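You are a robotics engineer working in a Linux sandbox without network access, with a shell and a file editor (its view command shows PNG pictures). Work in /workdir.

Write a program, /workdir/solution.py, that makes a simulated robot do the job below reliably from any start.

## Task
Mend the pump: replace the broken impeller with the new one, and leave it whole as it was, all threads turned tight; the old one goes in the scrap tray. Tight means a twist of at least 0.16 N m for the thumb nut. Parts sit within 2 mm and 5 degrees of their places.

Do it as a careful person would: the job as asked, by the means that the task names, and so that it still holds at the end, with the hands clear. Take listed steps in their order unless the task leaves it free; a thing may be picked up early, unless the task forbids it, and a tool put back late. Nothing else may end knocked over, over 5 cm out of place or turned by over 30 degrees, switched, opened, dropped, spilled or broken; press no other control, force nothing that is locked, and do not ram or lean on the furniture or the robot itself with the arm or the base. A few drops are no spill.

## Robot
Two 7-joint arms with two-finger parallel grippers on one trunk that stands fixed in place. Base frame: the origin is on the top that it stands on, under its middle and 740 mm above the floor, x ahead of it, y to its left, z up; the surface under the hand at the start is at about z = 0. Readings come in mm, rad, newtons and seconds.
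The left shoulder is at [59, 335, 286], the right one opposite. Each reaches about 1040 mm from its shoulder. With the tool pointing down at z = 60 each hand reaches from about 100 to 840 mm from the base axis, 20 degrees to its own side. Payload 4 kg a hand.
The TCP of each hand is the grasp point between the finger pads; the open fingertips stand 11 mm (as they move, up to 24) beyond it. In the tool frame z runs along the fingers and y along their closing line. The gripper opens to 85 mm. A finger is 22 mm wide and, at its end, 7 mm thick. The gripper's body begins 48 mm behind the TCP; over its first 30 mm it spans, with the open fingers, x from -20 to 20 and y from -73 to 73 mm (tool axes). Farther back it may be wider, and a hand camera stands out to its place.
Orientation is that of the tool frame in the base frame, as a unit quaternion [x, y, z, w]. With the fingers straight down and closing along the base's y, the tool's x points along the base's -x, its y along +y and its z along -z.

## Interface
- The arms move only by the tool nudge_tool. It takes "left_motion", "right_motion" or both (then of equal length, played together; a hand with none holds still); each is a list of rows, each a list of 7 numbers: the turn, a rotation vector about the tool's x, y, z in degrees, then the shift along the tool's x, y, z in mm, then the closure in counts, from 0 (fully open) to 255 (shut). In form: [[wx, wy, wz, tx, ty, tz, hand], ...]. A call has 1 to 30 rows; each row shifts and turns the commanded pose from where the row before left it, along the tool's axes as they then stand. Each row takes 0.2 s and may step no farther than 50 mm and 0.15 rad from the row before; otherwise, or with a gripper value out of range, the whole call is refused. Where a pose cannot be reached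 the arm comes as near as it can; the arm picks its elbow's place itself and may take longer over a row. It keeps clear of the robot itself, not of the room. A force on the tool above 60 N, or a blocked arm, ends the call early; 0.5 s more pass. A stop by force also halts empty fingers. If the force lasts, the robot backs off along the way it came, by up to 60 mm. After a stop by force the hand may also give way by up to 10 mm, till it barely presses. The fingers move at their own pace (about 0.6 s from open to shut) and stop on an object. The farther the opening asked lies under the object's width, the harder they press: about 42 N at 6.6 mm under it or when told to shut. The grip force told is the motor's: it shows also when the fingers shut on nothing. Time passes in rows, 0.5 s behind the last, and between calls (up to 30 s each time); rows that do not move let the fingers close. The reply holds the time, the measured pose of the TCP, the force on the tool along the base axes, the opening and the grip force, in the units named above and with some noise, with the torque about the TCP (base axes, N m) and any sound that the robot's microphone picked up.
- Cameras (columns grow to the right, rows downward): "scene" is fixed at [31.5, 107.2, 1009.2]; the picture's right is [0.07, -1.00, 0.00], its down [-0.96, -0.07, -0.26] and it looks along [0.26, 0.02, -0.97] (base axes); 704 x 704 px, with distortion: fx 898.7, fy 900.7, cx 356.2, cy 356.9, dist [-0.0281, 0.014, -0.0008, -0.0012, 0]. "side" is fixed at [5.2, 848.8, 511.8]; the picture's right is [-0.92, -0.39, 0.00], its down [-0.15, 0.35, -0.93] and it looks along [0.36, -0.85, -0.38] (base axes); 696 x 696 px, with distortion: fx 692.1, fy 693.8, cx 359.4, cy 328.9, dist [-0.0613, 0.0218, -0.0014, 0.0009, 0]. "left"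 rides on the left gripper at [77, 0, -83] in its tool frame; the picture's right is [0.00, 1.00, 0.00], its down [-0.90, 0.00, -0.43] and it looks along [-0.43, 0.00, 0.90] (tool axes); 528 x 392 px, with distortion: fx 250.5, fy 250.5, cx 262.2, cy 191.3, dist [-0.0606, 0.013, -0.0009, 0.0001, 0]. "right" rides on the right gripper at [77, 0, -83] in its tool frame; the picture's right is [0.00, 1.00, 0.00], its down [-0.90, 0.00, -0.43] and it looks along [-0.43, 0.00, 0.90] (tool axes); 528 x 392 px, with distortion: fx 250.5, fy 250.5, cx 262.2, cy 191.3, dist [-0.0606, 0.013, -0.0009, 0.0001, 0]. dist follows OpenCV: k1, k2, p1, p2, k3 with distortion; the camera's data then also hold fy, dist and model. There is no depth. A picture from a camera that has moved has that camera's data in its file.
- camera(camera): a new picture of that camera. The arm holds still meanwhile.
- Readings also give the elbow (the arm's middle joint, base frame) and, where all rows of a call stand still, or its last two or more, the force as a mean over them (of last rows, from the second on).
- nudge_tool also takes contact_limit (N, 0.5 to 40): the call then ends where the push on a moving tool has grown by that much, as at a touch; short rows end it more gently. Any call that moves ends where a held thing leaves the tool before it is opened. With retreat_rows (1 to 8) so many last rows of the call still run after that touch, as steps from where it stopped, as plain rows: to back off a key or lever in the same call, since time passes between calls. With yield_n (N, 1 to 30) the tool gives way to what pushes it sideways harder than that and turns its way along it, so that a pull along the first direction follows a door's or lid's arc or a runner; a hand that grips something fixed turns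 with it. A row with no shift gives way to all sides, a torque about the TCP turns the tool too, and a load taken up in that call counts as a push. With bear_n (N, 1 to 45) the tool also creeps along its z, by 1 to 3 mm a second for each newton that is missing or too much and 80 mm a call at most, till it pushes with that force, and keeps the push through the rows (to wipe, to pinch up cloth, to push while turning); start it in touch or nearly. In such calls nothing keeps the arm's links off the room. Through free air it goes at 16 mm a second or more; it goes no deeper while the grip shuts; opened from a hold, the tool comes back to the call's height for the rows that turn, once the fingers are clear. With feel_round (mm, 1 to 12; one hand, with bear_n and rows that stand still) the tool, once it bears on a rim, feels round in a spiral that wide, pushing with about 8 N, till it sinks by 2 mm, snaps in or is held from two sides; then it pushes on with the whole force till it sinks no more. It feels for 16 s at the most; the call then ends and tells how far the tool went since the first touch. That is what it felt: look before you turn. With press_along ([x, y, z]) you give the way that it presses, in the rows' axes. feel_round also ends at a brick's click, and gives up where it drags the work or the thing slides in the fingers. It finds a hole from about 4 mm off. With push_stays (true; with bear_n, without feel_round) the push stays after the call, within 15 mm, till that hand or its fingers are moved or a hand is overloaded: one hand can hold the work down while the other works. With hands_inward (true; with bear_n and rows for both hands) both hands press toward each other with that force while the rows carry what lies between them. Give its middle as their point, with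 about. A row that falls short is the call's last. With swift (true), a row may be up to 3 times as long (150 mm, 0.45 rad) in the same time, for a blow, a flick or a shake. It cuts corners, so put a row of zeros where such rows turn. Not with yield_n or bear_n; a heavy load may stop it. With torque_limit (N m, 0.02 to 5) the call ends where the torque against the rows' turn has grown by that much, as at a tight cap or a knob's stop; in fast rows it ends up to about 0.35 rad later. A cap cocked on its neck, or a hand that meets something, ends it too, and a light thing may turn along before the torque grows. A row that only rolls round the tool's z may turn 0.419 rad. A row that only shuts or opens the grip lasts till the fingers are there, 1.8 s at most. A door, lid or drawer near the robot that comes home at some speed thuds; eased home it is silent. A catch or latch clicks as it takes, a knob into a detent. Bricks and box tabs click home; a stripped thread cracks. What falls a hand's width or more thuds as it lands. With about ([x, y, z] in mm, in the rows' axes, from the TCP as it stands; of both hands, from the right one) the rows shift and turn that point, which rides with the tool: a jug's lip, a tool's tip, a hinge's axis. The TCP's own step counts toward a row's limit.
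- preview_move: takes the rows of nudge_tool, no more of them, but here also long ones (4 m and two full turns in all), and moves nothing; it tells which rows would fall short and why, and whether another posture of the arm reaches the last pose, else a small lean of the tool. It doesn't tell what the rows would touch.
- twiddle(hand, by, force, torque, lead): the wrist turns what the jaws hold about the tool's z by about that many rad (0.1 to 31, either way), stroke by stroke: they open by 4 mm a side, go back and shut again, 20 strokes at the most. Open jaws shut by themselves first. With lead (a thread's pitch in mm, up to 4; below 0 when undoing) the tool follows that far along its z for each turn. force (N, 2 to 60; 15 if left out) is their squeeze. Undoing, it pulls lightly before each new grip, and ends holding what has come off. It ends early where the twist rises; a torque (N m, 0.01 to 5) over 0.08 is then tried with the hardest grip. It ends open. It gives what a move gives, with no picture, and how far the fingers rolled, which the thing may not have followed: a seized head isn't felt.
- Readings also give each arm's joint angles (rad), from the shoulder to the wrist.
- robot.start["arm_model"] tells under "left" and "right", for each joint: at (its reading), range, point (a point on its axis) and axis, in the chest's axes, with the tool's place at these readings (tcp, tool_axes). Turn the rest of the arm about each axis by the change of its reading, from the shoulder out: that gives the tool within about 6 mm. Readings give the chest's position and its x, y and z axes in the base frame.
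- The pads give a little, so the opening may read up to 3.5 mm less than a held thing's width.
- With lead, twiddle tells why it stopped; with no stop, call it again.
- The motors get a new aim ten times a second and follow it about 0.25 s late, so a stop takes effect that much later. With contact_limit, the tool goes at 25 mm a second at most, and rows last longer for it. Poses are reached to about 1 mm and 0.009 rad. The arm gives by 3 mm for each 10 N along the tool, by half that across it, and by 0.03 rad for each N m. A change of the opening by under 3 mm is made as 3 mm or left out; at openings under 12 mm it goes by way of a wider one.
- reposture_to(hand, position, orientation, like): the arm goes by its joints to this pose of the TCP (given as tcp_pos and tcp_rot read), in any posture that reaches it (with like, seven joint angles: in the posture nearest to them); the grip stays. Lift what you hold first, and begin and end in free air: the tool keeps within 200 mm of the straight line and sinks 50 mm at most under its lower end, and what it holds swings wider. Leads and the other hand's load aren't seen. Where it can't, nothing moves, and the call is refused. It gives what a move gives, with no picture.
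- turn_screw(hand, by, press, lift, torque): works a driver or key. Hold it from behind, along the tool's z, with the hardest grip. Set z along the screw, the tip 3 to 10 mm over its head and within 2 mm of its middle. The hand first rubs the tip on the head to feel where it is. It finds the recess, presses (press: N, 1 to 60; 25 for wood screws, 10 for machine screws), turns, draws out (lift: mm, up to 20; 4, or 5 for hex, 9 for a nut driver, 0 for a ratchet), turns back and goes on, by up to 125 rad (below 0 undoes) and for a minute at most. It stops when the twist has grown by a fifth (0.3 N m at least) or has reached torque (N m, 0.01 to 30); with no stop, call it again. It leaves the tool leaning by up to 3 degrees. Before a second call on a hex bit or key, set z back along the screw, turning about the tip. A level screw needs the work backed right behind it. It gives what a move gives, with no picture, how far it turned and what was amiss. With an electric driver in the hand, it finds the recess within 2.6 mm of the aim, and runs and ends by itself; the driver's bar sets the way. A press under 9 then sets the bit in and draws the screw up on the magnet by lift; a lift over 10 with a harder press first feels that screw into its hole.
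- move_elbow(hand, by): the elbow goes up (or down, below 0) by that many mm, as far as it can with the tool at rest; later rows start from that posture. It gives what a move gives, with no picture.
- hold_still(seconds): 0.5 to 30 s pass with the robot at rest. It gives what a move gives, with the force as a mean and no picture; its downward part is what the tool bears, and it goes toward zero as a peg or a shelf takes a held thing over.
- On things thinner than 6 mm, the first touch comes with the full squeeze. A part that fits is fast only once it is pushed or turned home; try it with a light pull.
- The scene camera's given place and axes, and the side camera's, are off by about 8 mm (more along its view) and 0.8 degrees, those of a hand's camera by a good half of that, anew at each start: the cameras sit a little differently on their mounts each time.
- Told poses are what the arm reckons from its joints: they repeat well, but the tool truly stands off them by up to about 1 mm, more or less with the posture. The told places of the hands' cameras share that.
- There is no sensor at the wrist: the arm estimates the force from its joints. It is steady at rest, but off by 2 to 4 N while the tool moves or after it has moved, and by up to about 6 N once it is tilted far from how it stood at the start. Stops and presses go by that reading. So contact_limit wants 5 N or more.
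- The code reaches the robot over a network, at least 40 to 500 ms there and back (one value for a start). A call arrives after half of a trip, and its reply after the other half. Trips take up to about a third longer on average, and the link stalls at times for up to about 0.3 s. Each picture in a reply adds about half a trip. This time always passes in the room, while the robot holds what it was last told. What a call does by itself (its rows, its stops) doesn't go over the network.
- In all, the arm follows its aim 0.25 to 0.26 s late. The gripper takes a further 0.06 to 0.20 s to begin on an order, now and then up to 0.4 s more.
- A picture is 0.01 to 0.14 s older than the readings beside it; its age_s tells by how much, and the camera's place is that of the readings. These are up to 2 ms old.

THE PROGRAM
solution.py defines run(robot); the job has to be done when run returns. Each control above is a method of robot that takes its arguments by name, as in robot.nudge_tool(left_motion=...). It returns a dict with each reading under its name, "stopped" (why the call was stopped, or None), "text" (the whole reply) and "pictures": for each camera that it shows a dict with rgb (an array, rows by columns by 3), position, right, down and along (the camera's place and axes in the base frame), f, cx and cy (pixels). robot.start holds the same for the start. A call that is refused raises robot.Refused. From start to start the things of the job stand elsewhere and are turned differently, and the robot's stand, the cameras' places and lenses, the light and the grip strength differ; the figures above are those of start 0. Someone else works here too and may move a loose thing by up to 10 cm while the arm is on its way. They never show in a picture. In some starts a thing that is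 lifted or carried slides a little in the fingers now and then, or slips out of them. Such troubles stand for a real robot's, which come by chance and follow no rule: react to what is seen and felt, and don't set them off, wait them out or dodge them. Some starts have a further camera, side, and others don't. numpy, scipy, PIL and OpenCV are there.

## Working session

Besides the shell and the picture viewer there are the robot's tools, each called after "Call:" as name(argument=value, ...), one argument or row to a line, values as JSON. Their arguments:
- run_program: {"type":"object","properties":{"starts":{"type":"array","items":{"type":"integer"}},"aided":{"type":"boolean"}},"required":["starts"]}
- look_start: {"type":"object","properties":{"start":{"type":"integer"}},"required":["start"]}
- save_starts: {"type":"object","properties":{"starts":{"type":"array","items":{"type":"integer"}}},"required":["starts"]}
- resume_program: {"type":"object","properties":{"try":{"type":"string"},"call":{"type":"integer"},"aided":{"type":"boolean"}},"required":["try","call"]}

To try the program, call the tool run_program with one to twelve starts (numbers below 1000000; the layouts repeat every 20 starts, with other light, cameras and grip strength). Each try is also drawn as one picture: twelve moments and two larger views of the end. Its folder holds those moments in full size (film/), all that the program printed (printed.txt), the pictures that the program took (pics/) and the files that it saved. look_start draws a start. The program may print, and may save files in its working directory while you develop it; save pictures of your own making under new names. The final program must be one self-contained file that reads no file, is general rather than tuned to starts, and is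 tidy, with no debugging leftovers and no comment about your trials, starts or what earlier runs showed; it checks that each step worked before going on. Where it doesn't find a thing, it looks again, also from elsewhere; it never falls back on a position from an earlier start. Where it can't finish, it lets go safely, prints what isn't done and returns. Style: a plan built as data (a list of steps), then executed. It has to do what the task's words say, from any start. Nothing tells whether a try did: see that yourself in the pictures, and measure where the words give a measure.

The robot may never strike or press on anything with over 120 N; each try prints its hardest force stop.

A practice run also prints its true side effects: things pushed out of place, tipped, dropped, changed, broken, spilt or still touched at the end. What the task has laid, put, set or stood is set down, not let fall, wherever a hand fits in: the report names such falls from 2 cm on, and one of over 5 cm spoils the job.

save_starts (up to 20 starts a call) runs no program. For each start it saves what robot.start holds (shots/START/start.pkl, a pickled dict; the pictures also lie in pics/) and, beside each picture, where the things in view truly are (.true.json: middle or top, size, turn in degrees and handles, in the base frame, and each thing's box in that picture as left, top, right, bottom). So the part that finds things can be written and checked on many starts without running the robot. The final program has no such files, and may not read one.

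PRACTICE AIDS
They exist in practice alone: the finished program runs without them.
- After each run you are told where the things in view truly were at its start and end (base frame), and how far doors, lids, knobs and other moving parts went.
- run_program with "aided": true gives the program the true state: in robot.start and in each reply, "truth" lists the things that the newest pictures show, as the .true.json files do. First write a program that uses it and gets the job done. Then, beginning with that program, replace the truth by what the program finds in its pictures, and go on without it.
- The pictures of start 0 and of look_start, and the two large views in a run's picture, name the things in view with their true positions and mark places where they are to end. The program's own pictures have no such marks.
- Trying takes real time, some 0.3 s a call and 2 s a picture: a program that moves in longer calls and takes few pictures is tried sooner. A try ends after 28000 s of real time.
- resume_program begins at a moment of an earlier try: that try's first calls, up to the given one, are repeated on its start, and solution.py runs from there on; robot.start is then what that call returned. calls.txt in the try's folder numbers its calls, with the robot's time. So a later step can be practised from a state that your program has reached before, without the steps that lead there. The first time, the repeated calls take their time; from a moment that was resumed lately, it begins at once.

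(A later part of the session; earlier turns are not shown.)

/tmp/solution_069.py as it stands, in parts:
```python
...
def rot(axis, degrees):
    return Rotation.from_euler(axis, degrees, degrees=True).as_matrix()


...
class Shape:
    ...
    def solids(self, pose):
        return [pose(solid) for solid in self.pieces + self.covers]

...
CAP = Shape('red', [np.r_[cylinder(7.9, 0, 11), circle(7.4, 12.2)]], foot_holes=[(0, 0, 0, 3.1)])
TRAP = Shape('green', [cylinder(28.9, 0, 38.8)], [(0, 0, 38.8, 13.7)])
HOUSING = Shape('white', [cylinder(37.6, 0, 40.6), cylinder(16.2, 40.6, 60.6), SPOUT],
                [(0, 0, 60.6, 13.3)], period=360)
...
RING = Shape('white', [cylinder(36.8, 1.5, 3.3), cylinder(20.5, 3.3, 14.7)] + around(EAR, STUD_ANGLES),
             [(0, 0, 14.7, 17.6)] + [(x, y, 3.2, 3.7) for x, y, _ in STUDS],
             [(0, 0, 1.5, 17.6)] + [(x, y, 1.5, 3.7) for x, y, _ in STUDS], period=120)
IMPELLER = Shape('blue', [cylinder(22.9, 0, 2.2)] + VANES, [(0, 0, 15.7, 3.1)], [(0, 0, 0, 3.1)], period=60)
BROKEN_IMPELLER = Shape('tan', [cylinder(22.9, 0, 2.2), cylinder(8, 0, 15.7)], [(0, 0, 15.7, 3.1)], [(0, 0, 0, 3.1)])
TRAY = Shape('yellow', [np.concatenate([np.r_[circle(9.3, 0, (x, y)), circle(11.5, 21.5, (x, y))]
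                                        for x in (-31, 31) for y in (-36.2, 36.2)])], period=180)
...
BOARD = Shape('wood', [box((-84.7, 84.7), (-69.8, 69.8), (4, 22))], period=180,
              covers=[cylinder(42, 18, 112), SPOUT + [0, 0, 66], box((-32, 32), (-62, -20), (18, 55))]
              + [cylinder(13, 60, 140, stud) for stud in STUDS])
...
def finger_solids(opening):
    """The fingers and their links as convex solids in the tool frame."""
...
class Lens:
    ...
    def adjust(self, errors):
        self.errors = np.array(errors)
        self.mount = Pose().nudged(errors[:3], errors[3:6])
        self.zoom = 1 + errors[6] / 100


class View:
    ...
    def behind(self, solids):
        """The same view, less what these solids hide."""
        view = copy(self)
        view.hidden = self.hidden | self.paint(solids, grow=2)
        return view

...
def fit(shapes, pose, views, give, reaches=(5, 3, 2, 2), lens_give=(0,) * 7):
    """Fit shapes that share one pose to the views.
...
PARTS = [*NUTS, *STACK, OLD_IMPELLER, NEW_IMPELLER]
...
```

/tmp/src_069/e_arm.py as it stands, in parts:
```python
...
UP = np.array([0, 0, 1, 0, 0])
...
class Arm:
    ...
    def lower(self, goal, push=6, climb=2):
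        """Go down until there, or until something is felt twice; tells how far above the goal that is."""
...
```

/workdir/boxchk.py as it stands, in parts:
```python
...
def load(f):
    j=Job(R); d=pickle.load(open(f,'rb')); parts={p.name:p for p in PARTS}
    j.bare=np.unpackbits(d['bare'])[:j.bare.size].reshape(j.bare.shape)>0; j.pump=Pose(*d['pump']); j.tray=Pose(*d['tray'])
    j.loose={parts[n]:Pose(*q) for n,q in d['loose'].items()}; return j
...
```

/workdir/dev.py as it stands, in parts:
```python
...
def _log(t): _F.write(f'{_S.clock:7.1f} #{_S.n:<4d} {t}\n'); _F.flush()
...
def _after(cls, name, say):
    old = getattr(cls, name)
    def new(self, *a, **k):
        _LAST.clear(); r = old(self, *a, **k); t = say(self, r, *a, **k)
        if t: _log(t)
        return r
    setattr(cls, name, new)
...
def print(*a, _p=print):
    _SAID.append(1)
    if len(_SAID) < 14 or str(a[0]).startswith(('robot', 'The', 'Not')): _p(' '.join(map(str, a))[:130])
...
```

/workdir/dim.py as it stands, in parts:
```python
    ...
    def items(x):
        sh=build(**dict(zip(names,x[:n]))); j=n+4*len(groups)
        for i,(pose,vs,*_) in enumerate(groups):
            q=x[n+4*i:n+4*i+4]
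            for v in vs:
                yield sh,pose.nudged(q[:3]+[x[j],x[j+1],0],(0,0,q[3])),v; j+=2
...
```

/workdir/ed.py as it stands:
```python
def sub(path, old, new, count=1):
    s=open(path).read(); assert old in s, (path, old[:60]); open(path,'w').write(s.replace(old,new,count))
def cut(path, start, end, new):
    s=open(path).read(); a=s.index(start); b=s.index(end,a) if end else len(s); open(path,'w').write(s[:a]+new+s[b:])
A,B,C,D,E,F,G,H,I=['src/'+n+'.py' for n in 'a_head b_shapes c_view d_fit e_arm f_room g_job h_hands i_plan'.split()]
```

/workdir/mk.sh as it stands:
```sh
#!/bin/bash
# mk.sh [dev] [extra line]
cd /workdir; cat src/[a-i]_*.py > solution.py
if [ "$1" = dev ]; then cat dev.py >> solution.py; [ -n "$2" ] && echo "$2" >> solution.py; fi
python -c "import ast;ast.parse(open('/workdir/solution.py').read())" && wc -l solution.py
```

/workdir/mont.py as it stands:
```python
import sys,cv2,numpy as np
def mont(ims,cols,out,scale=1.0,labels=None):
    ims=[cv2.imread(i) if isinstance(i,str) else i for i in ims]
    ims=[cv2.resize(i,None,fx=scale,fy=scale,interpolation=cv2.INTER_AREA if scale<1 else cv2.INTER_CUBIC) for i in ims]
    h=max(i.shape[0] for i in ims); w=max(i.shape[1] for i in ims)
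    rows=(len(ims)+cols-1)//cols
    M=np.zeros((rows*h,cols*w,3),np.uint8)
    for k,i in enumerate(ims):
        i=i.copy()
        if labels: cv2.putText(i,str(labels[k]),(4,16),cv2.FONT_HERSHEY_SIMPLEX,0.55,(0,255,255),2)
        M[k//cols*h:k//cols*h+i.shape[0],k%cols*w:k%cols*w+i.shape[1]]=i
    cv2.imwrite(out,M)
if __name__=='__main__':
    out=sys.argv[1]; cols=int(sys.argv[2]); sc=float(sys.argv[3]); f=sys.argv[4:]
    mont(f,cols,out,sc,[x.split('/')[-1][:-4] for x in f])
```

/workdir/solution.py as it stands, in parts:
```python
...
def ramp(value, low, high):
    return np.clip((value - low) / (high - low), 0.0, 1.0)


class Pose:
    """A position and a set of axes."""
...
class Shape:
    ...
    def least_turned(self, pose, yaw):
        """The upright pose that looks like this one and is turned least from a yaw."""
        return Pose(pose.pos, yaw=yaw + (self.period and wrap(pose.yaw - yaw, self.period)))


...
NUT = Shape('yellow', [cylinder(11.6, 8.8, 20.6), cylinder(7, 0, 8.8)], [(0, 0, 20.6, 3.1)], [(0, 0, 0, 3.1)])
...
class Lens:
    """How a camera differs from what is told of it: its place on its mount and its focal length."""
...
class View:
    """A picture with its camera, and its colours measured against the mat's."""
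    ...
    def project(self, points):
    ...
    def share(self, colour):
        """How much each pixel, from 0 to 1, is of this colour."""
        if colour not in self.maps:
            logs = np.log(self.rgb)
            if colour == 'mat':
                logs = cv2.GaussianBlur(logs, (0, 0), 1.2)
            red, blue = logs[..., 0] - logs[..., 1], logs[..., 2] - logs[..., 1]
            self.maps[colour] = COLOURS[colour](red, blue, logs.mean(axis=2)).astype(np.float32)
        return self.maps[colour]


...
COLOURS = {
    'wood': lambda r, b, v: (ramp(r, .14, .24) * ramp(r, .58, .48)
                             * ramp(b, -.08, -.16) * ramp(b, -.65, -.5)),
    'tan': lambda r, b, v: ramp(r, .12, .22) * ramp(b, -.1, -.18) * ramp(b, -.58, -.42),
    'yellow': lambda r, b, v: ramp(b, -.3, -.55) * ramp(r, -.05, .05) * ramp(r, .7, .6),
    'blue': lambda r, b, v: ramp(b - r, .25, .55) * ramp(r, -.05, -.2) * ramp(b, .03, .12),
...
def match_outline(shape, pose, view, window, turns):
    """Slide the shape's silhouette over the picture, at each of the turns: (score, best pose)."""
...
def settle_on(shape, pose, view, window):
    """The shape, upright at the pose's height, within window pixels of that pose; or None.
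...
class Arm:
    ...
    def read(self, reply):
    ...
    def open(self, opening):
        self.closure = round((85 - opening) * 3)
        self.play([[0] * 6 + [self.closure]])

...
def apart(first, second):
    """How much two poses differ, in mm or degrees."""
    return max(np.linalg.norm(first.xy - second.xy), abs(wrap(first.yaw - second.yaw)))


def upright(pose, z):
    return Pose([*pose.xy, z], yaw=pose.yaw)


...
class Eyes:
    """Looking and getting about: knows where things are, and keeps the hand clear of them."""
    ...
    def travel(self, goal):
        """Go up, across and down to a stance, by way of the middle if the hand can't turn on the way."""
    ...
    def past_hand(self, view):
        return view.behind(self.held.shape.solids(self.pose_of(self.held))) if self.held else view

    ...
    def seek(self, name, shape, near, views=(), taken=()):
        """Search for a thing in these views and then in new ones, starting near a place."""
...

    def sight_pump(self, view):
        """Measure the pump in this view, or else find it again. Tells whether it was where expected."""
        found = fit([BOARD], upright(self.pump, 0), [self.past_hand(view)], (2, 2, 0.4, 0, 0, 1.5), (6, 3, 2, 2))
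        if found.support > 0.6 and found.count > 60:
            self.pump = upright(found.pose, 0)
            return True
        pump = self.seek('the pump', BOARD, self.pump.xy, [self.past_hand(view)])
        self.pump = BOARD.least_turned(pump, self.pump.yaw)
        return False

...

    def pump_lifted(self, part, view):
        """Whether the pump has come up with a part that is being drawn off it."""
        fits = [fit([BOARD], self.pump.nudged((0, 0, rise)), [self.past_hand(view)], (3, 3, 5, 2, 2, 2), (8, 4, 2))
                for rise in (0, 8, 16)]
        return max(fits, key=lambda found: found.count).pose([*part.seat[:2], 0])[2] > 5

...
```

View /workdir/runs/069_start283/film.png

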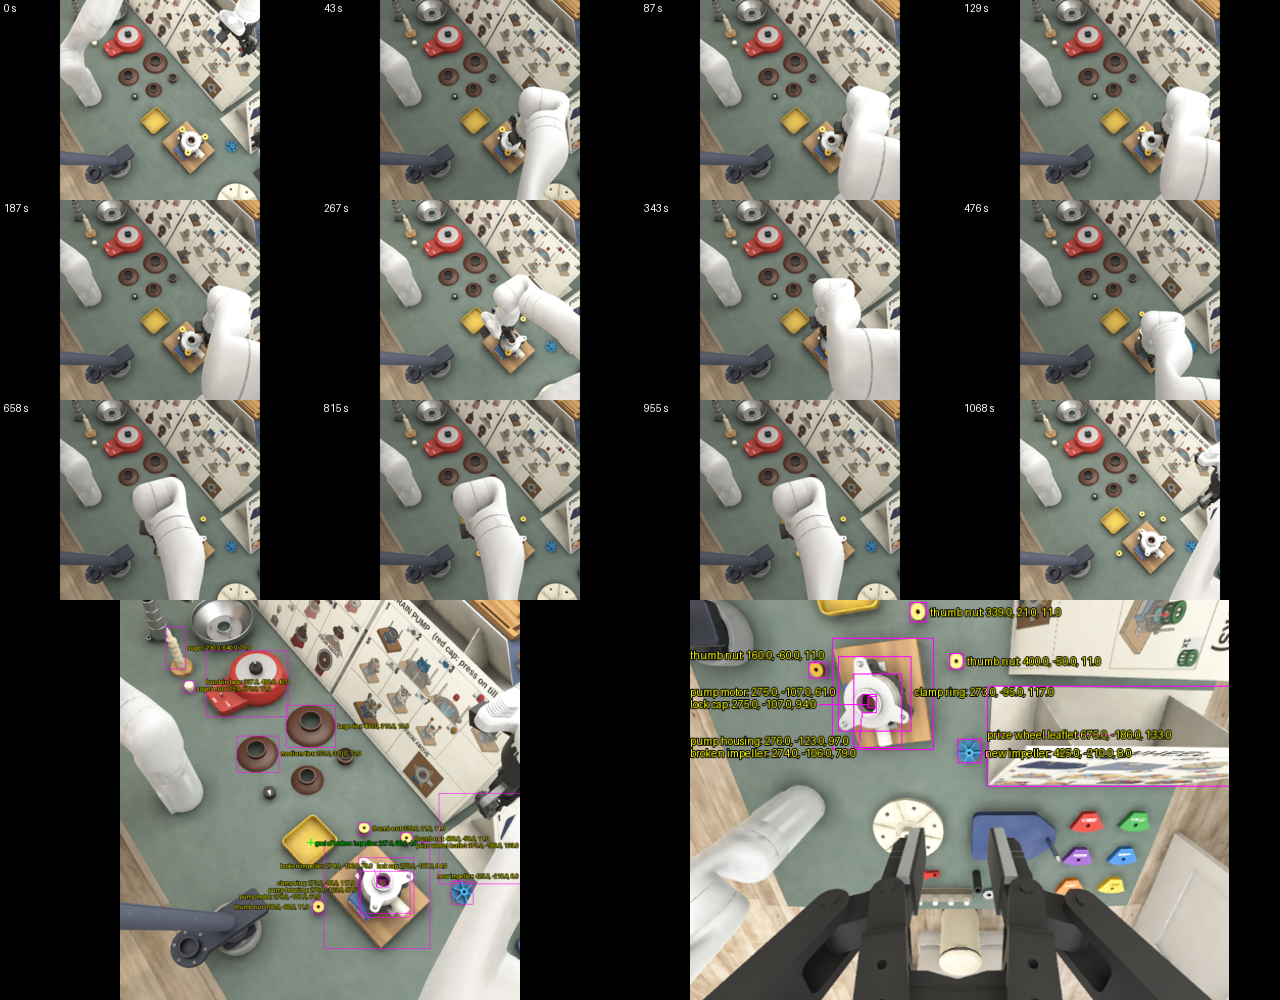

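```bash
cd /workdir; P=runs/069_start283/pics; python mont.py v/a.png 3 0.9 $P/202_right.png $P/272_right.png $P/276_right.png $P/280_right.png $P/291_right.png $P/299_right.png $P/302_right.png $P/343_right.png $P/352_right.png
```

```text
(no output)
```

View /workdir/v/a.png

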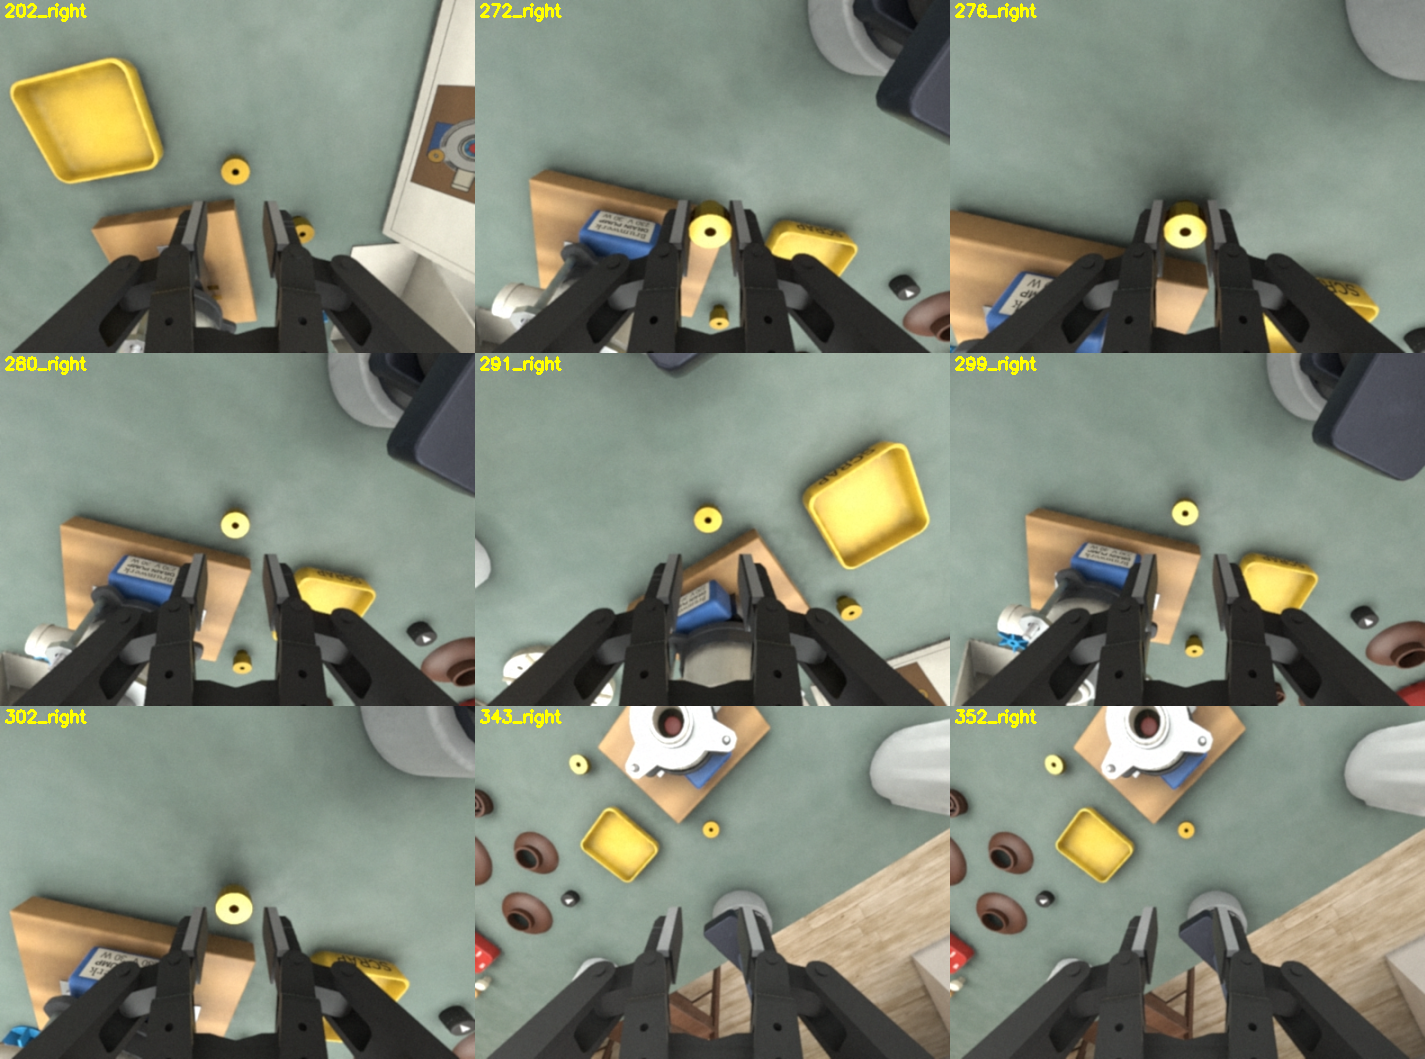

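```bash
cd /workdir; cat > q3.py <<'E'
import json,sys
exec(open('solution.py').read())
np.set_printoptions(precision=2,suppress=True,linewidth=200)
def pic(f):
    d=json.load(open(f[:-4]+'.json')); d['rgb']=cv2.imread(f)[...,::-1]; return d
P='runs/069_start283/pics/'
hint=np.median([View(pic(P+f'{n:03d}_right.png'),Lens()).mat for n in (8,11,13)],axis=0); print(hint)
for n in (202,272,280,291,299,302,343):
    p=pic(P+f'{n}_right.png'); v=View(p,Lens(),hint)
    at=[339,21,0] if n==202 else [160,-60,0]
    px=v.project(np.array(at)+[[7,0,20.6],[-7,0,20.6],[0,7,20.6],[0,-7,20.6]])
    l=np.log(v.at(v.rgb,px)); 
    f=settle_on(NUT,Pose(at),v,14)
    print(n,v.mat,p['rgb'][int(px[0,1]),int(px[0,0])],'r',l[:,0]-l[:,1],'b',l[:,2]-l[:,1],'v',l.mean(1),'share',v.at(v.share('yellow'),px),match_outline(NUT,Pose(at),v,14,[0])[0],f and (f.support,f.count))
E
python q3.py
```

```text
[153.   169.89 156.88]
202 [143.72 159.83 146.81] [252 207  78] r [0.3  0.31 0.32 0.3 ] b [-0.87 -0.9  -0.88 -0.86] v [0.09 0.   0.01 0.09] share [1. 1. 1. 1.] 0.48990803956985474 (0.9577464788732394, 68)
272 [142.73 159.24 146.97] [127 145 134] r [-0.01  0.01  0.01 -0.02] b [ 0.01  0.02  0.01 -0.01] v [-0.09  0.05  0.03 -0.04] share [0. 0. 0. 0.] 6.6356733441352844e-09 None
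280 [144.6  160.83 148.56] [255 254 172] r [0.11 0.11 0.11 0.11] b [-0.28 -0.42 -0.28 -0.43] v [0.42 0.37 0.42 0.37] share [0.   0.48 0.   0.52] 0.25901806354522705 None
291 [148.92 166.16 153.21] [255 255 117] r [0.11 0.17 0.13 0.14] b [-0.68 -0.78 -0.73 -0.76] v [0.25 0.18 0.22 0.2 ] share [1. 1. 1. 1.] 0.5047763586044312 (0.9285714285714286, 65)
299 [142.74 158.94 147.04] [251 247 161] r [0.12 0.11 0.11 0.11] b [-0.36 -0.43 -0.34 -0.47] v [0.33 0.37 0.41 0.37] share [0.22 0.52 0.15 0.69] 0.2874019742012024 None
302 [142.34 159.09 146.42] [255 255 188] r [0.11 0.11 0.11 0.11] b [-0.21 -0.35 -0.2  -0.32] v [0.45 0.41 0.46 0.42] share [0.   0.2  0.   0.09] 0.30203789472579956 (0.5638297872340425, 53)
343 [147.41 163.29 151.03] [254 216  86] r [0.27 0.26 0.26 0.27] b [-0.81 -0.7  -0.75 -0.7 ] v [0.12 0.15 0.09 0.1 ] share [1. 1. 1. 1.] 0.5244002342224121 (0.8541666666666666, 41)
```

```bash
cd /workdir; cat > q4.py <<'E'
import json,sys,glob,os,pickle
exec(open('solution.py').read())
np.set_printoptions(precision=0,suppress=True,linewidth=200)
def pic(f):
    d=json.load(open(f[:-4]+'.json')); d['rgb']=cv2.imread(f)[...,::-1]; return d
seen={}
for d in sorted(glob.glob('runs/0*')):
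    s=int(d.split('start')[1]); fs=sorted(glob.glob(d+'/pics/*_right.png'))[1:4]
    if len(fs)<3 or s in seen and (seen[s][2] or not os.path.exists(d+'/meta.pkl')): continue
    try: m=np.median([View(pic(f),Lens()).mat for f in fs],axis=0)
    except Exception as e: continue
    aided=os.path.exists(d+'/meta.pkl') and any(x['truth'] for x in pickle.load(open(d+'/meta.pkl','rb')))
    seen[s]=(m,d,aided)
L=sorted(seen.items(),key=lambda kv:-kv[1][0][1])
print(len(L),np.percentile([v[0][1] for k,v in L],[0,5,25,50,75,95,100]))
for k,v in L[:22]+L[-5:]: print(k,v)
E
python q4.py; du -sh runs
```

```text
143 [ 88. 104. 114. 127. 138. 150. 170.]
283 (array([153., 170., 157.], dtype=float32), 'runs/069_start283', False)
18 (array([151., 165., 154.], dtype=float32), 'runs/067_start18', True)
106 (array([148., 165., 154.], dtype=float32), 'runs/021_start106', True)
219 (array([145., 157., 139.], dtype=float32), 'runs/048_start219', False)
267 (array([147., 152., 136.], dtype=float32), 'runs/064_start267', False)
163 (array([128., 152., 143.], dtype=float32), 'runs/038_start163', True)
126 (array([135., 151., 143.], dtype=float32), 'runs/022_start126', True)
238 (array([129., 150., 144.], dtype=float32), 'runs/058_start238', True)
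112 (array([135., 149., 139.], dtype=float32), 'runs/021_start112', True)
210 (array([126., 149., 137.], dtype=float32), 'runs/049_start210', True)
209 (array([127., 148., 138.], dtype=float32), 'runs/040_start209', False)
203 (array([129., 148., 135.], dtype=float32), 'runs/048_start203', False)
164 (array([128., 147., 142.], dtype=float32), 'runs/038_start164', True)
216 (array([134., 146., 129.], dtype=float32), 'runs/048_start216', False)
108 (array([134., 146., 132.], dtype=float32), 'runs/021_start108', True)
270 (array([115., 145., 146.], dtype=float32), 'runs/069_start270', False)
231 (array([125., 145., 139.], dtype=float32), 'runs/051_start231', True)
10 (array([123., 144., 137.], dtype=float32), 'runs/016_start10', False)
113 (array([131., 144., 137.], dtype=float32), 'runs/021_start113', True)
215 (array([120., 143., 133.], dtype=float32), 'runs/048_start215', False)
167 (array([122., 143., 137.], dtype=float32), 'runs/038_start167', True)
228 (array([131., 143., 133.], dtype=float32), 'runs/051_start228', True)
224 (array([ 92., 101.,  92.], dtype=float32), 'runs/051_start224', True)
149 (array([ 95., 100.,  90.], dtype=float32), 'runs/029_start149', True)
250 (array([85., 97., 93.], dtype=float32), 'runs/061_start250', False)
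16 (array([88., 96., 92.], dtype=float32), 'runs/067_start16', True)
248 (array([85., 88., 80.], dtype=float32), 'runs/061_start248', False)
8.5G	runs
```

```bash
cd /workdir; cat > glare.py <<'E'
"""glare.py FILE N: how the close fits fare when stored pictures are over-exposed"""
import json,sys,glob,os,pickle,collections
from multiprocessing import Pool
exec(open(sys.argv[1]).read())
cv2.setNumThreads(1)
SH={'pump motor':BOARD,'thumb nut':NUT,'lock cap':CAP,'coin trap':TRAP,'pump housing':HOUSING,'clamp ring':RING,'new impeller':IMPELLER,'broken impeller':BROKEN_IMPELLER,'scrap tray':TRAY}
PN={p.name:p for p in PARTS}
def tpose(t):
    sh=SH[t['name']]; p=np.array(t['centre'][:2],float); e=rot('z',t['yaw'])[:2,0]
    p=p-e*16.2*(sh is HOUSING)+e*11.6*(sh is RING)
    return Pose([*p,t['foot_top_z'][0]],yaw=t['yaw'])
def cases():
    out=[]
    for d in sorted(glob.glob('runs/0[3-6]*')):
        if not os.path.exists(d+'/meta.pkl'): continue
        M=pickle.load(open(d+'/meta.pkl','rb')); fs=sorted(glob.glob(d+'/pics/*_right.png'),key=lambda f:int(os.path.basename(f).split('_')[0]))[1:]
        if len(fs)!=len(M): continue
        for m,f in zip(M,fs):
            if not m['truth'] or m['pump'] is None: continue
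            ts=[t for t in m['truth'] if t['name'] in SH and 'centre' in t and t['tilt']<3 and (t['foot_top_z'][0]<5)]
            ts=[t for t in ts if np.linalg.norm(tpose(t).xy-m['pos'][:2])<(60 if t['name']=='pump motor' else 14)]
            if m['who'] in('reach_for','set_down') and not m['held']: ts=[t for t in ts if t['name']!='scrap tray']
            elif m['who'] in('line_up',): ts=[t for t in ts if t['name']=='pump motor']
            elif m['who']=='scrap': ts=[t for t in ts if t['name']=='scrap tray']
            else: continue
            out+=[(f,m,t) for t in ts[:1]]
    return out
def one(c):
    f,m,t=c; d=json.load(open(f[:-4]+'.json')); raw=cv2.imread(f)[...,::-1].astype(np.float32)
    lens=Lens(); lens.adjust(m['lens']); tool=Pose(m['pos'],m['axes']); res=[]
    for level in LEVELS:
        g=level/m['mat'][1] if level else 1
        d['rgb']=np.clip(raw*g,0,255); v=View(d,lens,m['mat']*g,[tool(s) for s in finger_solids(m['width'])])
        if m['held']: v=v.behind(PN[m['held']].shape.solids(tool*Pose(*m['hold'])))
        sh,p=SH[t['name']],tpose(t)
        if sh is BOARD: r=fit([BOARD],p,[v],(2,2,0.4,0,0,1.5),(6,3,2,2)); ok=r.support>0.6 and r.count>60
        elif sh is TRAY: r=settle_on(TRAY,p,v,10); ok=r and r.support>0.5 and r.count>40
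        else: r=settle_on(sh,p,v,14); ok=r and r.support>0.55
        res.append((bool(ok),r.support if r else 0,np.linalg.norm(r.pose.xy-p.xy) if r else np.nan))
    return t['name'],f,res
LEVELS=(0,80,170,190)
if __name__=='__main__':
    C=cases(); by=collections.defaultdict(list)
    for c in C: by[c[2]['name']].append(c)
    g=np.random.default_rng(0); N=int(sys.argv[2]); only=sys.argv[3:]
    C=[v[i] for k,v in by.items() if not only or k in only for i in g.permutation(len(v))[:N]]
    with Pool(2) as p: R=p.map(one,C,8)
    pickle.dump(R,open('/tmp/glare.pkl','wb'))
    for k in by:
        a=np.array([r[2] for r in R if r[0]==k],float)
        if len(a): print(f'{k:16s} n={len(a)}',' | '.join(f'{L}: fail {int((1-a[:,i,0]).sum())} s5={np.percentile(a[:,i,1],5):.2f} e={np.nanmean(a[:,i,2]):.2f}/{np.nanmax(a[:,i,2]*a[:,i,0]):.1f}' for i,L in enumerate(LEVELS)))
E
time python glare.py /tmp/solution_069.py 200
```

```text
pump motor       n=200 0: fail 0 s5=0.89 e=0.88/4.0 | 80: fail 0 s5=0.91 e=0.89/4.0 | 170: fail 3 s5=0.80 e=0.87/4.0 | 190: fail 8 s5=0.62 e=0.85/3.8
lock cap         n=127 0: fail 0 s5=0.94 e=0.68/2.0 | 80: fail 0 s5=0.94 e=0.68/1.9 | 170: fail 1 s5=0.94 e=0.67/1.9 | 190: fail 4 s5=0.94 e=0.69/1.9
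coin trap        n=134 0: fail 0 s5=0.90 e=0.77/1.8 | 80: fail 0 s5=0.90 e=0.77/1.8 | 170: fail 0 s5=0.89 e=0.76/1.8 | 190: fail 2 s5=0.86 e=0.77/1.8
thumb nut        n=200 0: fail 0 s5=0.81 e=0.70/2.2 | 80: fail 0 s5=0.81 e=0.69/2.2 | 170: fail 0 s5=0.82 e=0.69/2.3 | 190: fail 0 s5=0.79 e=0.70/2.0
new impeller     n=148 0: fail 0 s5=0.88 e=0.68/1.6 | 80: fail 0 s5=0.89 e=0.68/1.7 | 170: fail 0 s5=0.89 e=0.68/1.7 | 190: fail 0 s5=0.89 e=0.69/1.7
pump housing     n=126 0: fail 0 s5=0.98 e=0.65/1.9 | 80: fail 0 s5=0.98 e=0.65/1.9 | 170: fail 0 s5=0.98 e=0.65/1.8 | 190: fail 0 s5=0.98 e=0.65/1.8
clamp ring       n=146 0: fail 0 s5=0.98 e=0.77/1.9 | 80: fail 0 s5=0.98 e=0.77/1.9 | 170: fail 0 s5=0.98 e=0.77/2.0 | 190: fail 0 s5=0.98 e=0.77/2.0
scrap tray       n=34 0: fail 0 s5=0.78 e=1.40/2.7 | 80: fail 0 s5=0.80 e=1.40/2.7 | 170: fail 0 s5=0.77 e=1.39/2.7 | 190: fail 0 s5=0.71 e=1.47/2.6
broken impeller  n=45 0: fail 2 s5=0.63 e=0.81/1.8 | 80: fail 1 s5=0.63 e=0.80/1.8 | 170: fail 1 s5=0.64 e=0.81/1.8 | 190: fail 1 s5=0.65 e=0.81/1.9
real	2m44.562s
user	5m13.795s
sys	0m6.890s
```

```bash
cd /workdir; cat > q5.py <<'E'
import pickle,cv2,numpy as np,os,glob
from mont import mont
R=pickle.load(open('/tmp/glare.pkl','rb')); ims=[];lab=[]
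for n,f,res in R:
    if not res[3][0] and n!='broken impeller':
        M=pickle.load(open(os.path.dirname(os.path.dirname(f))+'/meta.pkl','rb')); g=190/M[-1]['mat'][1]
        ims.append(np.clip(cv2.imread(f)*g,0,255).astype(np.uint8)); lab.append(f"{n[:8]} {f.split('/')[1][4:]} {[round(r[1],2) for r in res]}")
mont(ims[:12],4,'v/a.png',0.7,lab)
E
python q5.py
```

```text
(no output)
```

View /workdir/v/a.png

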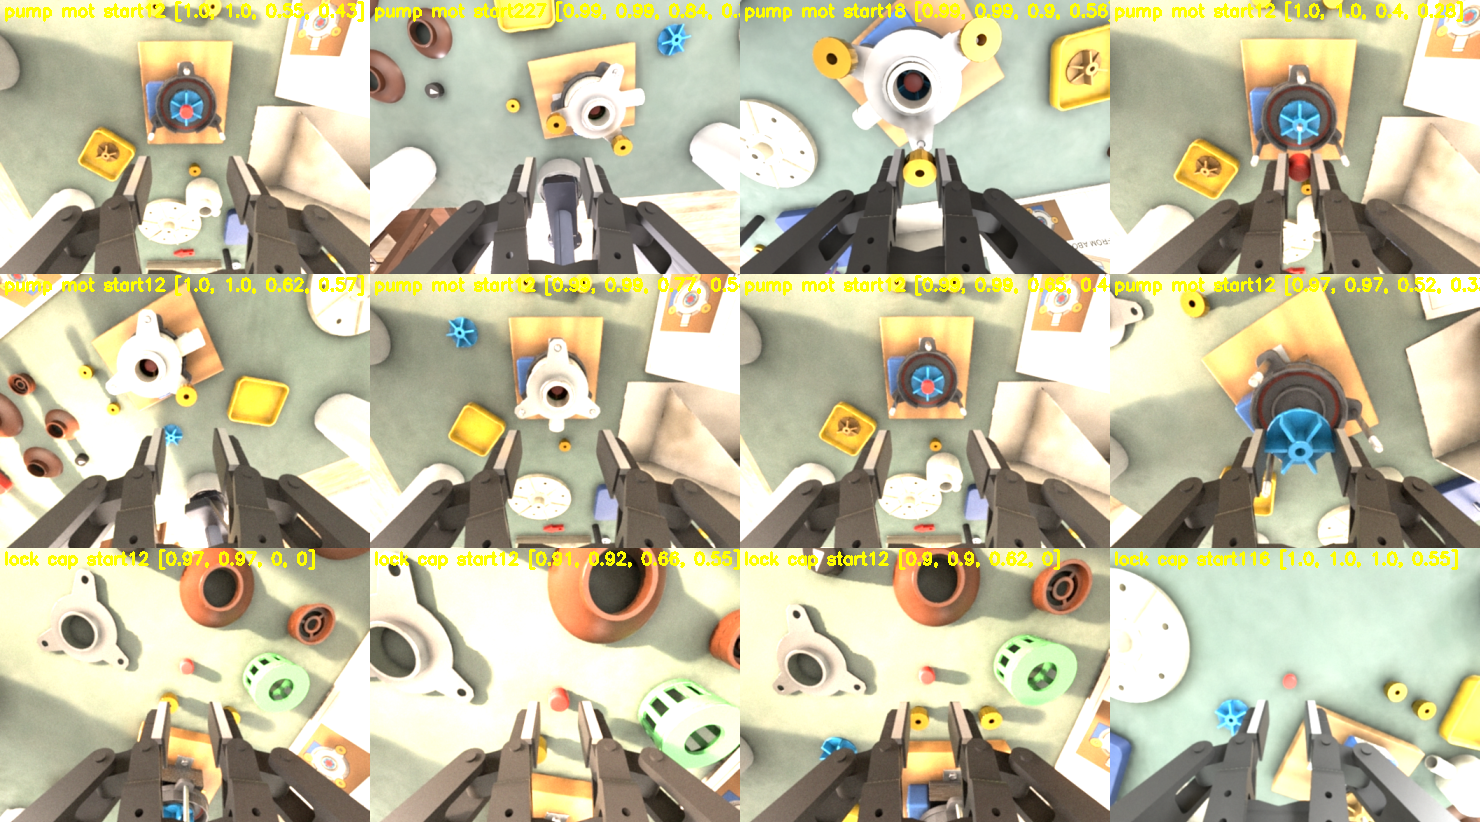

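```bash
cd /workdir; cat > e29.py <<'E'
from ed import *
sub(C, '''            self.maps[colour] = COLOURS''', '''            if colour == 'yellow':      # glare that fills the red and the green channel leaves it pale
                blue *= 1 + 1.5 * ramp(self.rgb[..., 1] * self.mat[1], 240, 255)
            self.maps[colour] = COLOURS''')
cut(G, '    def sight_pump(self, view):', '    def pump_lifted', '''    def find_again(self, name, shape, before, view, taken=()):
        """Seek a thing that a view fails to show: (its pose, whether it has stayed put).

        If it has, the view was just a poor one, and the hand goes back to where it was.
        """
        stance = self.arm.stance
        pose = shape.least_turned(self.seek(name, shape, before.xy, [view], taken), before.yaw)
        if apart(before, pose) > 2.5:
            return pose, False
        if self.arm.stance is not stance:
            self.travel(stance)
        return before, True

    def sight_pump(self, view):
        """Measure the pump in this view, or else find it again. Tells whether it was where expected."""
        view = self.past_hand(view)
        found = fit([BOARD], upright(self.pump, 0), [view], (2, 2, 0.4, 0, 0, 1.5), (6, 3, 2, 2))
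        if found.support > 0.6 and found.count > 60:
            self.pump = upright(found.pose, 0)
            return True
        self.pump, stayed = self.find_again('the pump', BOARD, self.pump, view)
        return stayed

    def sight(self, part, view):
        """Measure a part in this view, or else find it again. Tells whether it was where expected."""
        if part not in self.loose:
            return self.sight_pump(view)
        found = settle_on(part.shape, self.loose[part], view, 14)
        if found and found.support > 0.55:
            self.loose[part] = found.pose
            return True
        others = [pose.xy for other, pose in self.loose.items() if other is not part]
        self.loose[part], stayed = self.find_again(f'the {part.name}', part.shape, self.loose[part], view, others)
        return stayed

    def sight_tray(self, view):
        view = self.past_hand(view)
        found = settle_on(TRAY, self.tray, view, 10)
        if found and found.support > 0.5 and found.count > 40:
            self.tray = found.pose
            return True
        self.tray, stayed = self.find_again('the tray', TRAY, self.tray, view)
        return stayed

''')
E
python e29.py; ./mk.sh; python q3.py; time python glare.py solution.py 400 'thumb nut' 'scrap tray';  python glare.py /tmp/solution_069.py 400 'thumb nut' 'scrap tray'
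```

```text
1718 solution.py
[153.   169.89 156.88]
202 [143.72 159.83 146.81] [252 207  78] r [0.3  0.31 0.32 0.3 ] b [-0.87 -0.9  -0.88 -0.86] v [0.09 0.   0.01 0.09] share [1. 1. 1. 1.] 0.48990803956985474 (0.9577464788732394, 68)
272 [142.73 159.24 146.97] [127 145 134] r [-0.01  0.01  0.01 -0.02] b [ 0.01  0.02  0.01 -0.01] v [-0.09  0.05  0.03 -0.04] share [0. 0. 0. 0.] 6.6356733441352844e-09 None
280 [144.6  160.83 148.56] [255 254 172] r [0.11 0.11 0.11 0.11] b [-0.28 -0.42 -0.28 -0.43] v [0.42 0.37 0.42 0.37] share [1. 1. 1. 1.] 0.37963804602622986 (0.9014084507042254, 64)
291 [148.92 166.16 153.21] [255 255 117] r [0.11 0.17 0.13 0.14] b [-0.68 -0.78 -0.73 -0.76] v [0.25 0.18 0.22 0.2 ] share [1. 1. 1. 1.] 0.5097299218177795 (0.9285714285714286, 65)
299 [142.74 158.94 147.04] [251 247 161] r [0.12 0.11 0.11 0.11] b [-0.36 -0.43 -0.34 -0.47] v [0.33 0.37 0.41 0.37] share [0.22 1.   1.   1.  ] 0.42904365062713623 (0.9393939393939394, 62)
302 [142.34 159.09 146.42] [255 255 188] r [0.11 0.11 0.11 0.11] b [-0.21 -0.35 -0.2  -0.32] v [0.45 0.41 0.46 0.42] share [0.9  1.   0.79 1.  ] 0.45990073680877686 (0.9468085106382979, 89)
343 [147.41 163.29 151.03] [254 216  86] r [0.27 0.26 0.26 0.27] b [-0.81 -0.7  -0.75 -0.7 ] v [0.12 0.15 0.09 0.1 ] share [1. 1. 1. 1.] 0.5244002342224121 (0.8541666666666666, 41)
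thumb nut        n=386 0: fail 0 s5=0.82 e=0.67/2.2 | 80: fail 0 s5=0.81 e=0.67/2.2 | 170: fail 0 s5=0.81 e=0.67/2.3 | 190: fail 0 s5=0.79 e=0.68/2.4
scrap tray       n=34 0: fail 0 s5=0.78 e=1.40/2.7 | 80: fail 0 s5=0.80 e=1.40/2.7 | 170: fail 0 s5=0.78 e=1.37/2.7 | 190: fail 0 s5=0.84 e=1.41/2.6
thumb nut        n=386 0: fail 0 s5=0.82 e=0.67/2.2 | 80: fail 0 s5=0.81 e=0.67/2.2 | 170: fail 0 s5=0.80 e=0.67/2.3 | 190: fail 2 s5=0.78 e=0.68/2.0
scrap tray       n=34 0: fail 0 s5=0.78 e=1.40/2.7 | 80: fail 0 s5=0.80 e=1.40/2.7 | 170: fail 0 s5=0.77 e=1.39/2.7 | 190: fail 0 s5=0.71 e=1.47/2.6
real	0m33.739s
user	1m1.226s
sys	0m1.638s
```

```bash
cd /workdir; python - <<'E'
from ed import *
sub(G,'''            self.travel(stance)
        return before, True''','''            self.travel(stance + UP * 40)
            self.arm.lower(stance, push=8, climb=5)
        return before, True''')
E
./mk.sh; for f in runs/0[3-6]*/trace.txt; do if grep -q "once more" $f; then l=$(grep SEATED $f | tail -1 | sed 's/.*nuts //'); [ -n "$l" ] && echo "$(dirname $f | cut -c6-) $l"; fi; done | sed 's/\.0//g' | head -60; cat runs/065_start257/printed.txt runs/066_start247/printed.txt | cut -c1-330
```

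```text
1719 solution.py
thumb nut 1: before pump [241.0, 5.0] -72.0 nuts [(1, 153.0), (2, 269.0), (3, 188.0)] [{'name': 'thumb nut', 'centre': [291.0, -5.0, 123.0], 'size': [24.0, 24.0, 21.0], 'yaw': 79.0, 'tilt': 0, 'foot_top_z': [113.0, 134.0]}]
0.2:0.00:81.0 1.1:0.19:80.0 2.2:0.21:80.0 3.2:0.03:80.0 4.1:0.32:80.0 5.4:0.15:80.0 8.6:-0.04:79.0 11.5:0.09:79.0 14.4:-0.07:79.0 17.5:0.04:79.0
thumb nut 2: before pump [241.0, 5.0] -72.0 nuts [(1, 151.0), (2, 269.0), (3, 188.0)] [{'name': 'thumb nut', 'centre': [225.0, 54.0, 123.0], 'size': [24.0, 24.0, 21.0], 'yaw': -164.0, 'tilt': 0, 'foot_top_z': [113.0, 134.0]}]
0.8:0.06:-163.0 1.6:0.03:-163.0 2.6:-0.13:-163.0 3.9:-0.11:-163.0 4.6:0.03:-163.0 6.0:-0.09:-163.0 8.7:0.05:-163.0 11.6:-0.03:-163.0 14.3:0.08:-164.0 17.4:0.12:-164.0
thumb nut 3: before pump [241.0, 5.0] -72.0 nuts [(1, 151.0), (2, 268.0), (3, 188.0)] [{'name': 'thumb nut', 'centre': [207.0, -33.0, 123.0], 'size': [24.0, 24.0, 21.0], 'yaw': 113.0, 'tilt': 0, 'foot_top_z': [113.0, 134.0]}]
0.5:0.17:116.0 1.3:0.11:115.0 2.3:0.11:115.0 3.4:0.19:115.0 4.3:0.35:114.0 5.4:0.31:114.0 8.5:0.02:113.0 11.5:0.12:113.0 14.3:0.03:113.0 17.7:-0.07:113.0
The pump is mended.
robot 2000 s, real 139 s, cpu 8, calls 139, pictures 46
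thumb nut 1: before pump [187.0, -55.0] -85.0 nuts [(1, 168.0), (2, 171.0), (3, 7.0)] [{'name': 'thumb nut', 'centre': [234.0, -77.0, 123.0], 'size': [24.0, 24.0, 21.0], 'yaw': 82.0, 'tilt': 0, 'foot_top_z': [113.0, 134.0]}]
0.3:0.14:82.0 1.5:0.40:82.0 2.3:0.18:82.0 3.6:0.24:82.0 4.4:0.16:82.0 5.5:0.26:82.0 8.7:0.16:82.0 11.6:-0.07:82.0 14.9:0.19:82.0 17.8:-0.19:82.0
thumb nut 2: before pump [187.0, -55.0] -85.0 nuts [(1, 167.0), (2, 171.0), (3, 7.0)] [{'name': 'thumb nut', 'centre': [183.0, -5.0, 123.0], 'size': [24.0, 24.0, 21.0], 'yaw': 84.0, 'tilt': 0, 'foot_top_z': [113.0, 134.0]}]
1.0:-0.02:86.0 2.0:0.11:86.0 3.0:-0.11:86.0 3.9:0.07:86.0 4.8:0.12:86.0 5.8:-0.08:86.0 8.6:-0.06:85.0 11.5:0.12:85.0 14.7:0.22:84.0 17.6:0.05:84.0
thumb nut 3: before pump [188.0, -55.0] -85.0 nuts [(1, 167.0), (2, 169.0), (3, 7.0)] [{'name': 'thumb nut', 'centre': [145.0, -85.0, 123.0], 'size': [24.0, 24.0, 21.0], 'yaw': -79.0, 'tilt': 0, 'foot_top_z': [113.0, 134.0]}]
0.6:0.06:-78.0 1.4:0.03:-78.0 2.4:0.26:-79.0 3.6:0.09:-79.0 4.4:0.07:-79.0 5.8:0.13:-79.0 8.6:0.06:-79.0 11.7:-0.13:-79.0 14.7:0.00:-79.0 17.7:-0.13:-79.0
The pump is mended.
robot 2736 s, real 196 s, cpu 9, calls 146, pictures 46
```

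```bash
cd /workdir; cat > blind.py <<'E'

# ---- poor views (dev only)
_R = np.random.default_rng(5); _look0 = Eyes.look
def _blind_look(j):
    v = _look0(j); who = sys._getframe(1).f_code.co_name
    if who in ('reach_for', 'set_down', 'line_up', 'scrap', 'centre_on', 'screw_on', 'slide_pump', 'take_hold') and _R.random() < .2:
        _log(f'BLIND {who}'); v.rgb = np.ones_like(v.rgb); v.maps.clear()
    return v
Eyes.look = _blind_look
_after(Eyes, 'find_again', lambda j, r, name, *a: f'  AGAIN {name} {r[1]} stance={j.arm.stance}')
E
./mk.sh dev "SHORT = True"; cat blind.py >> solution.py; python -c "import ast;ast.parse(open('solution.py').read())"
```

```text
1857 solution.py
```

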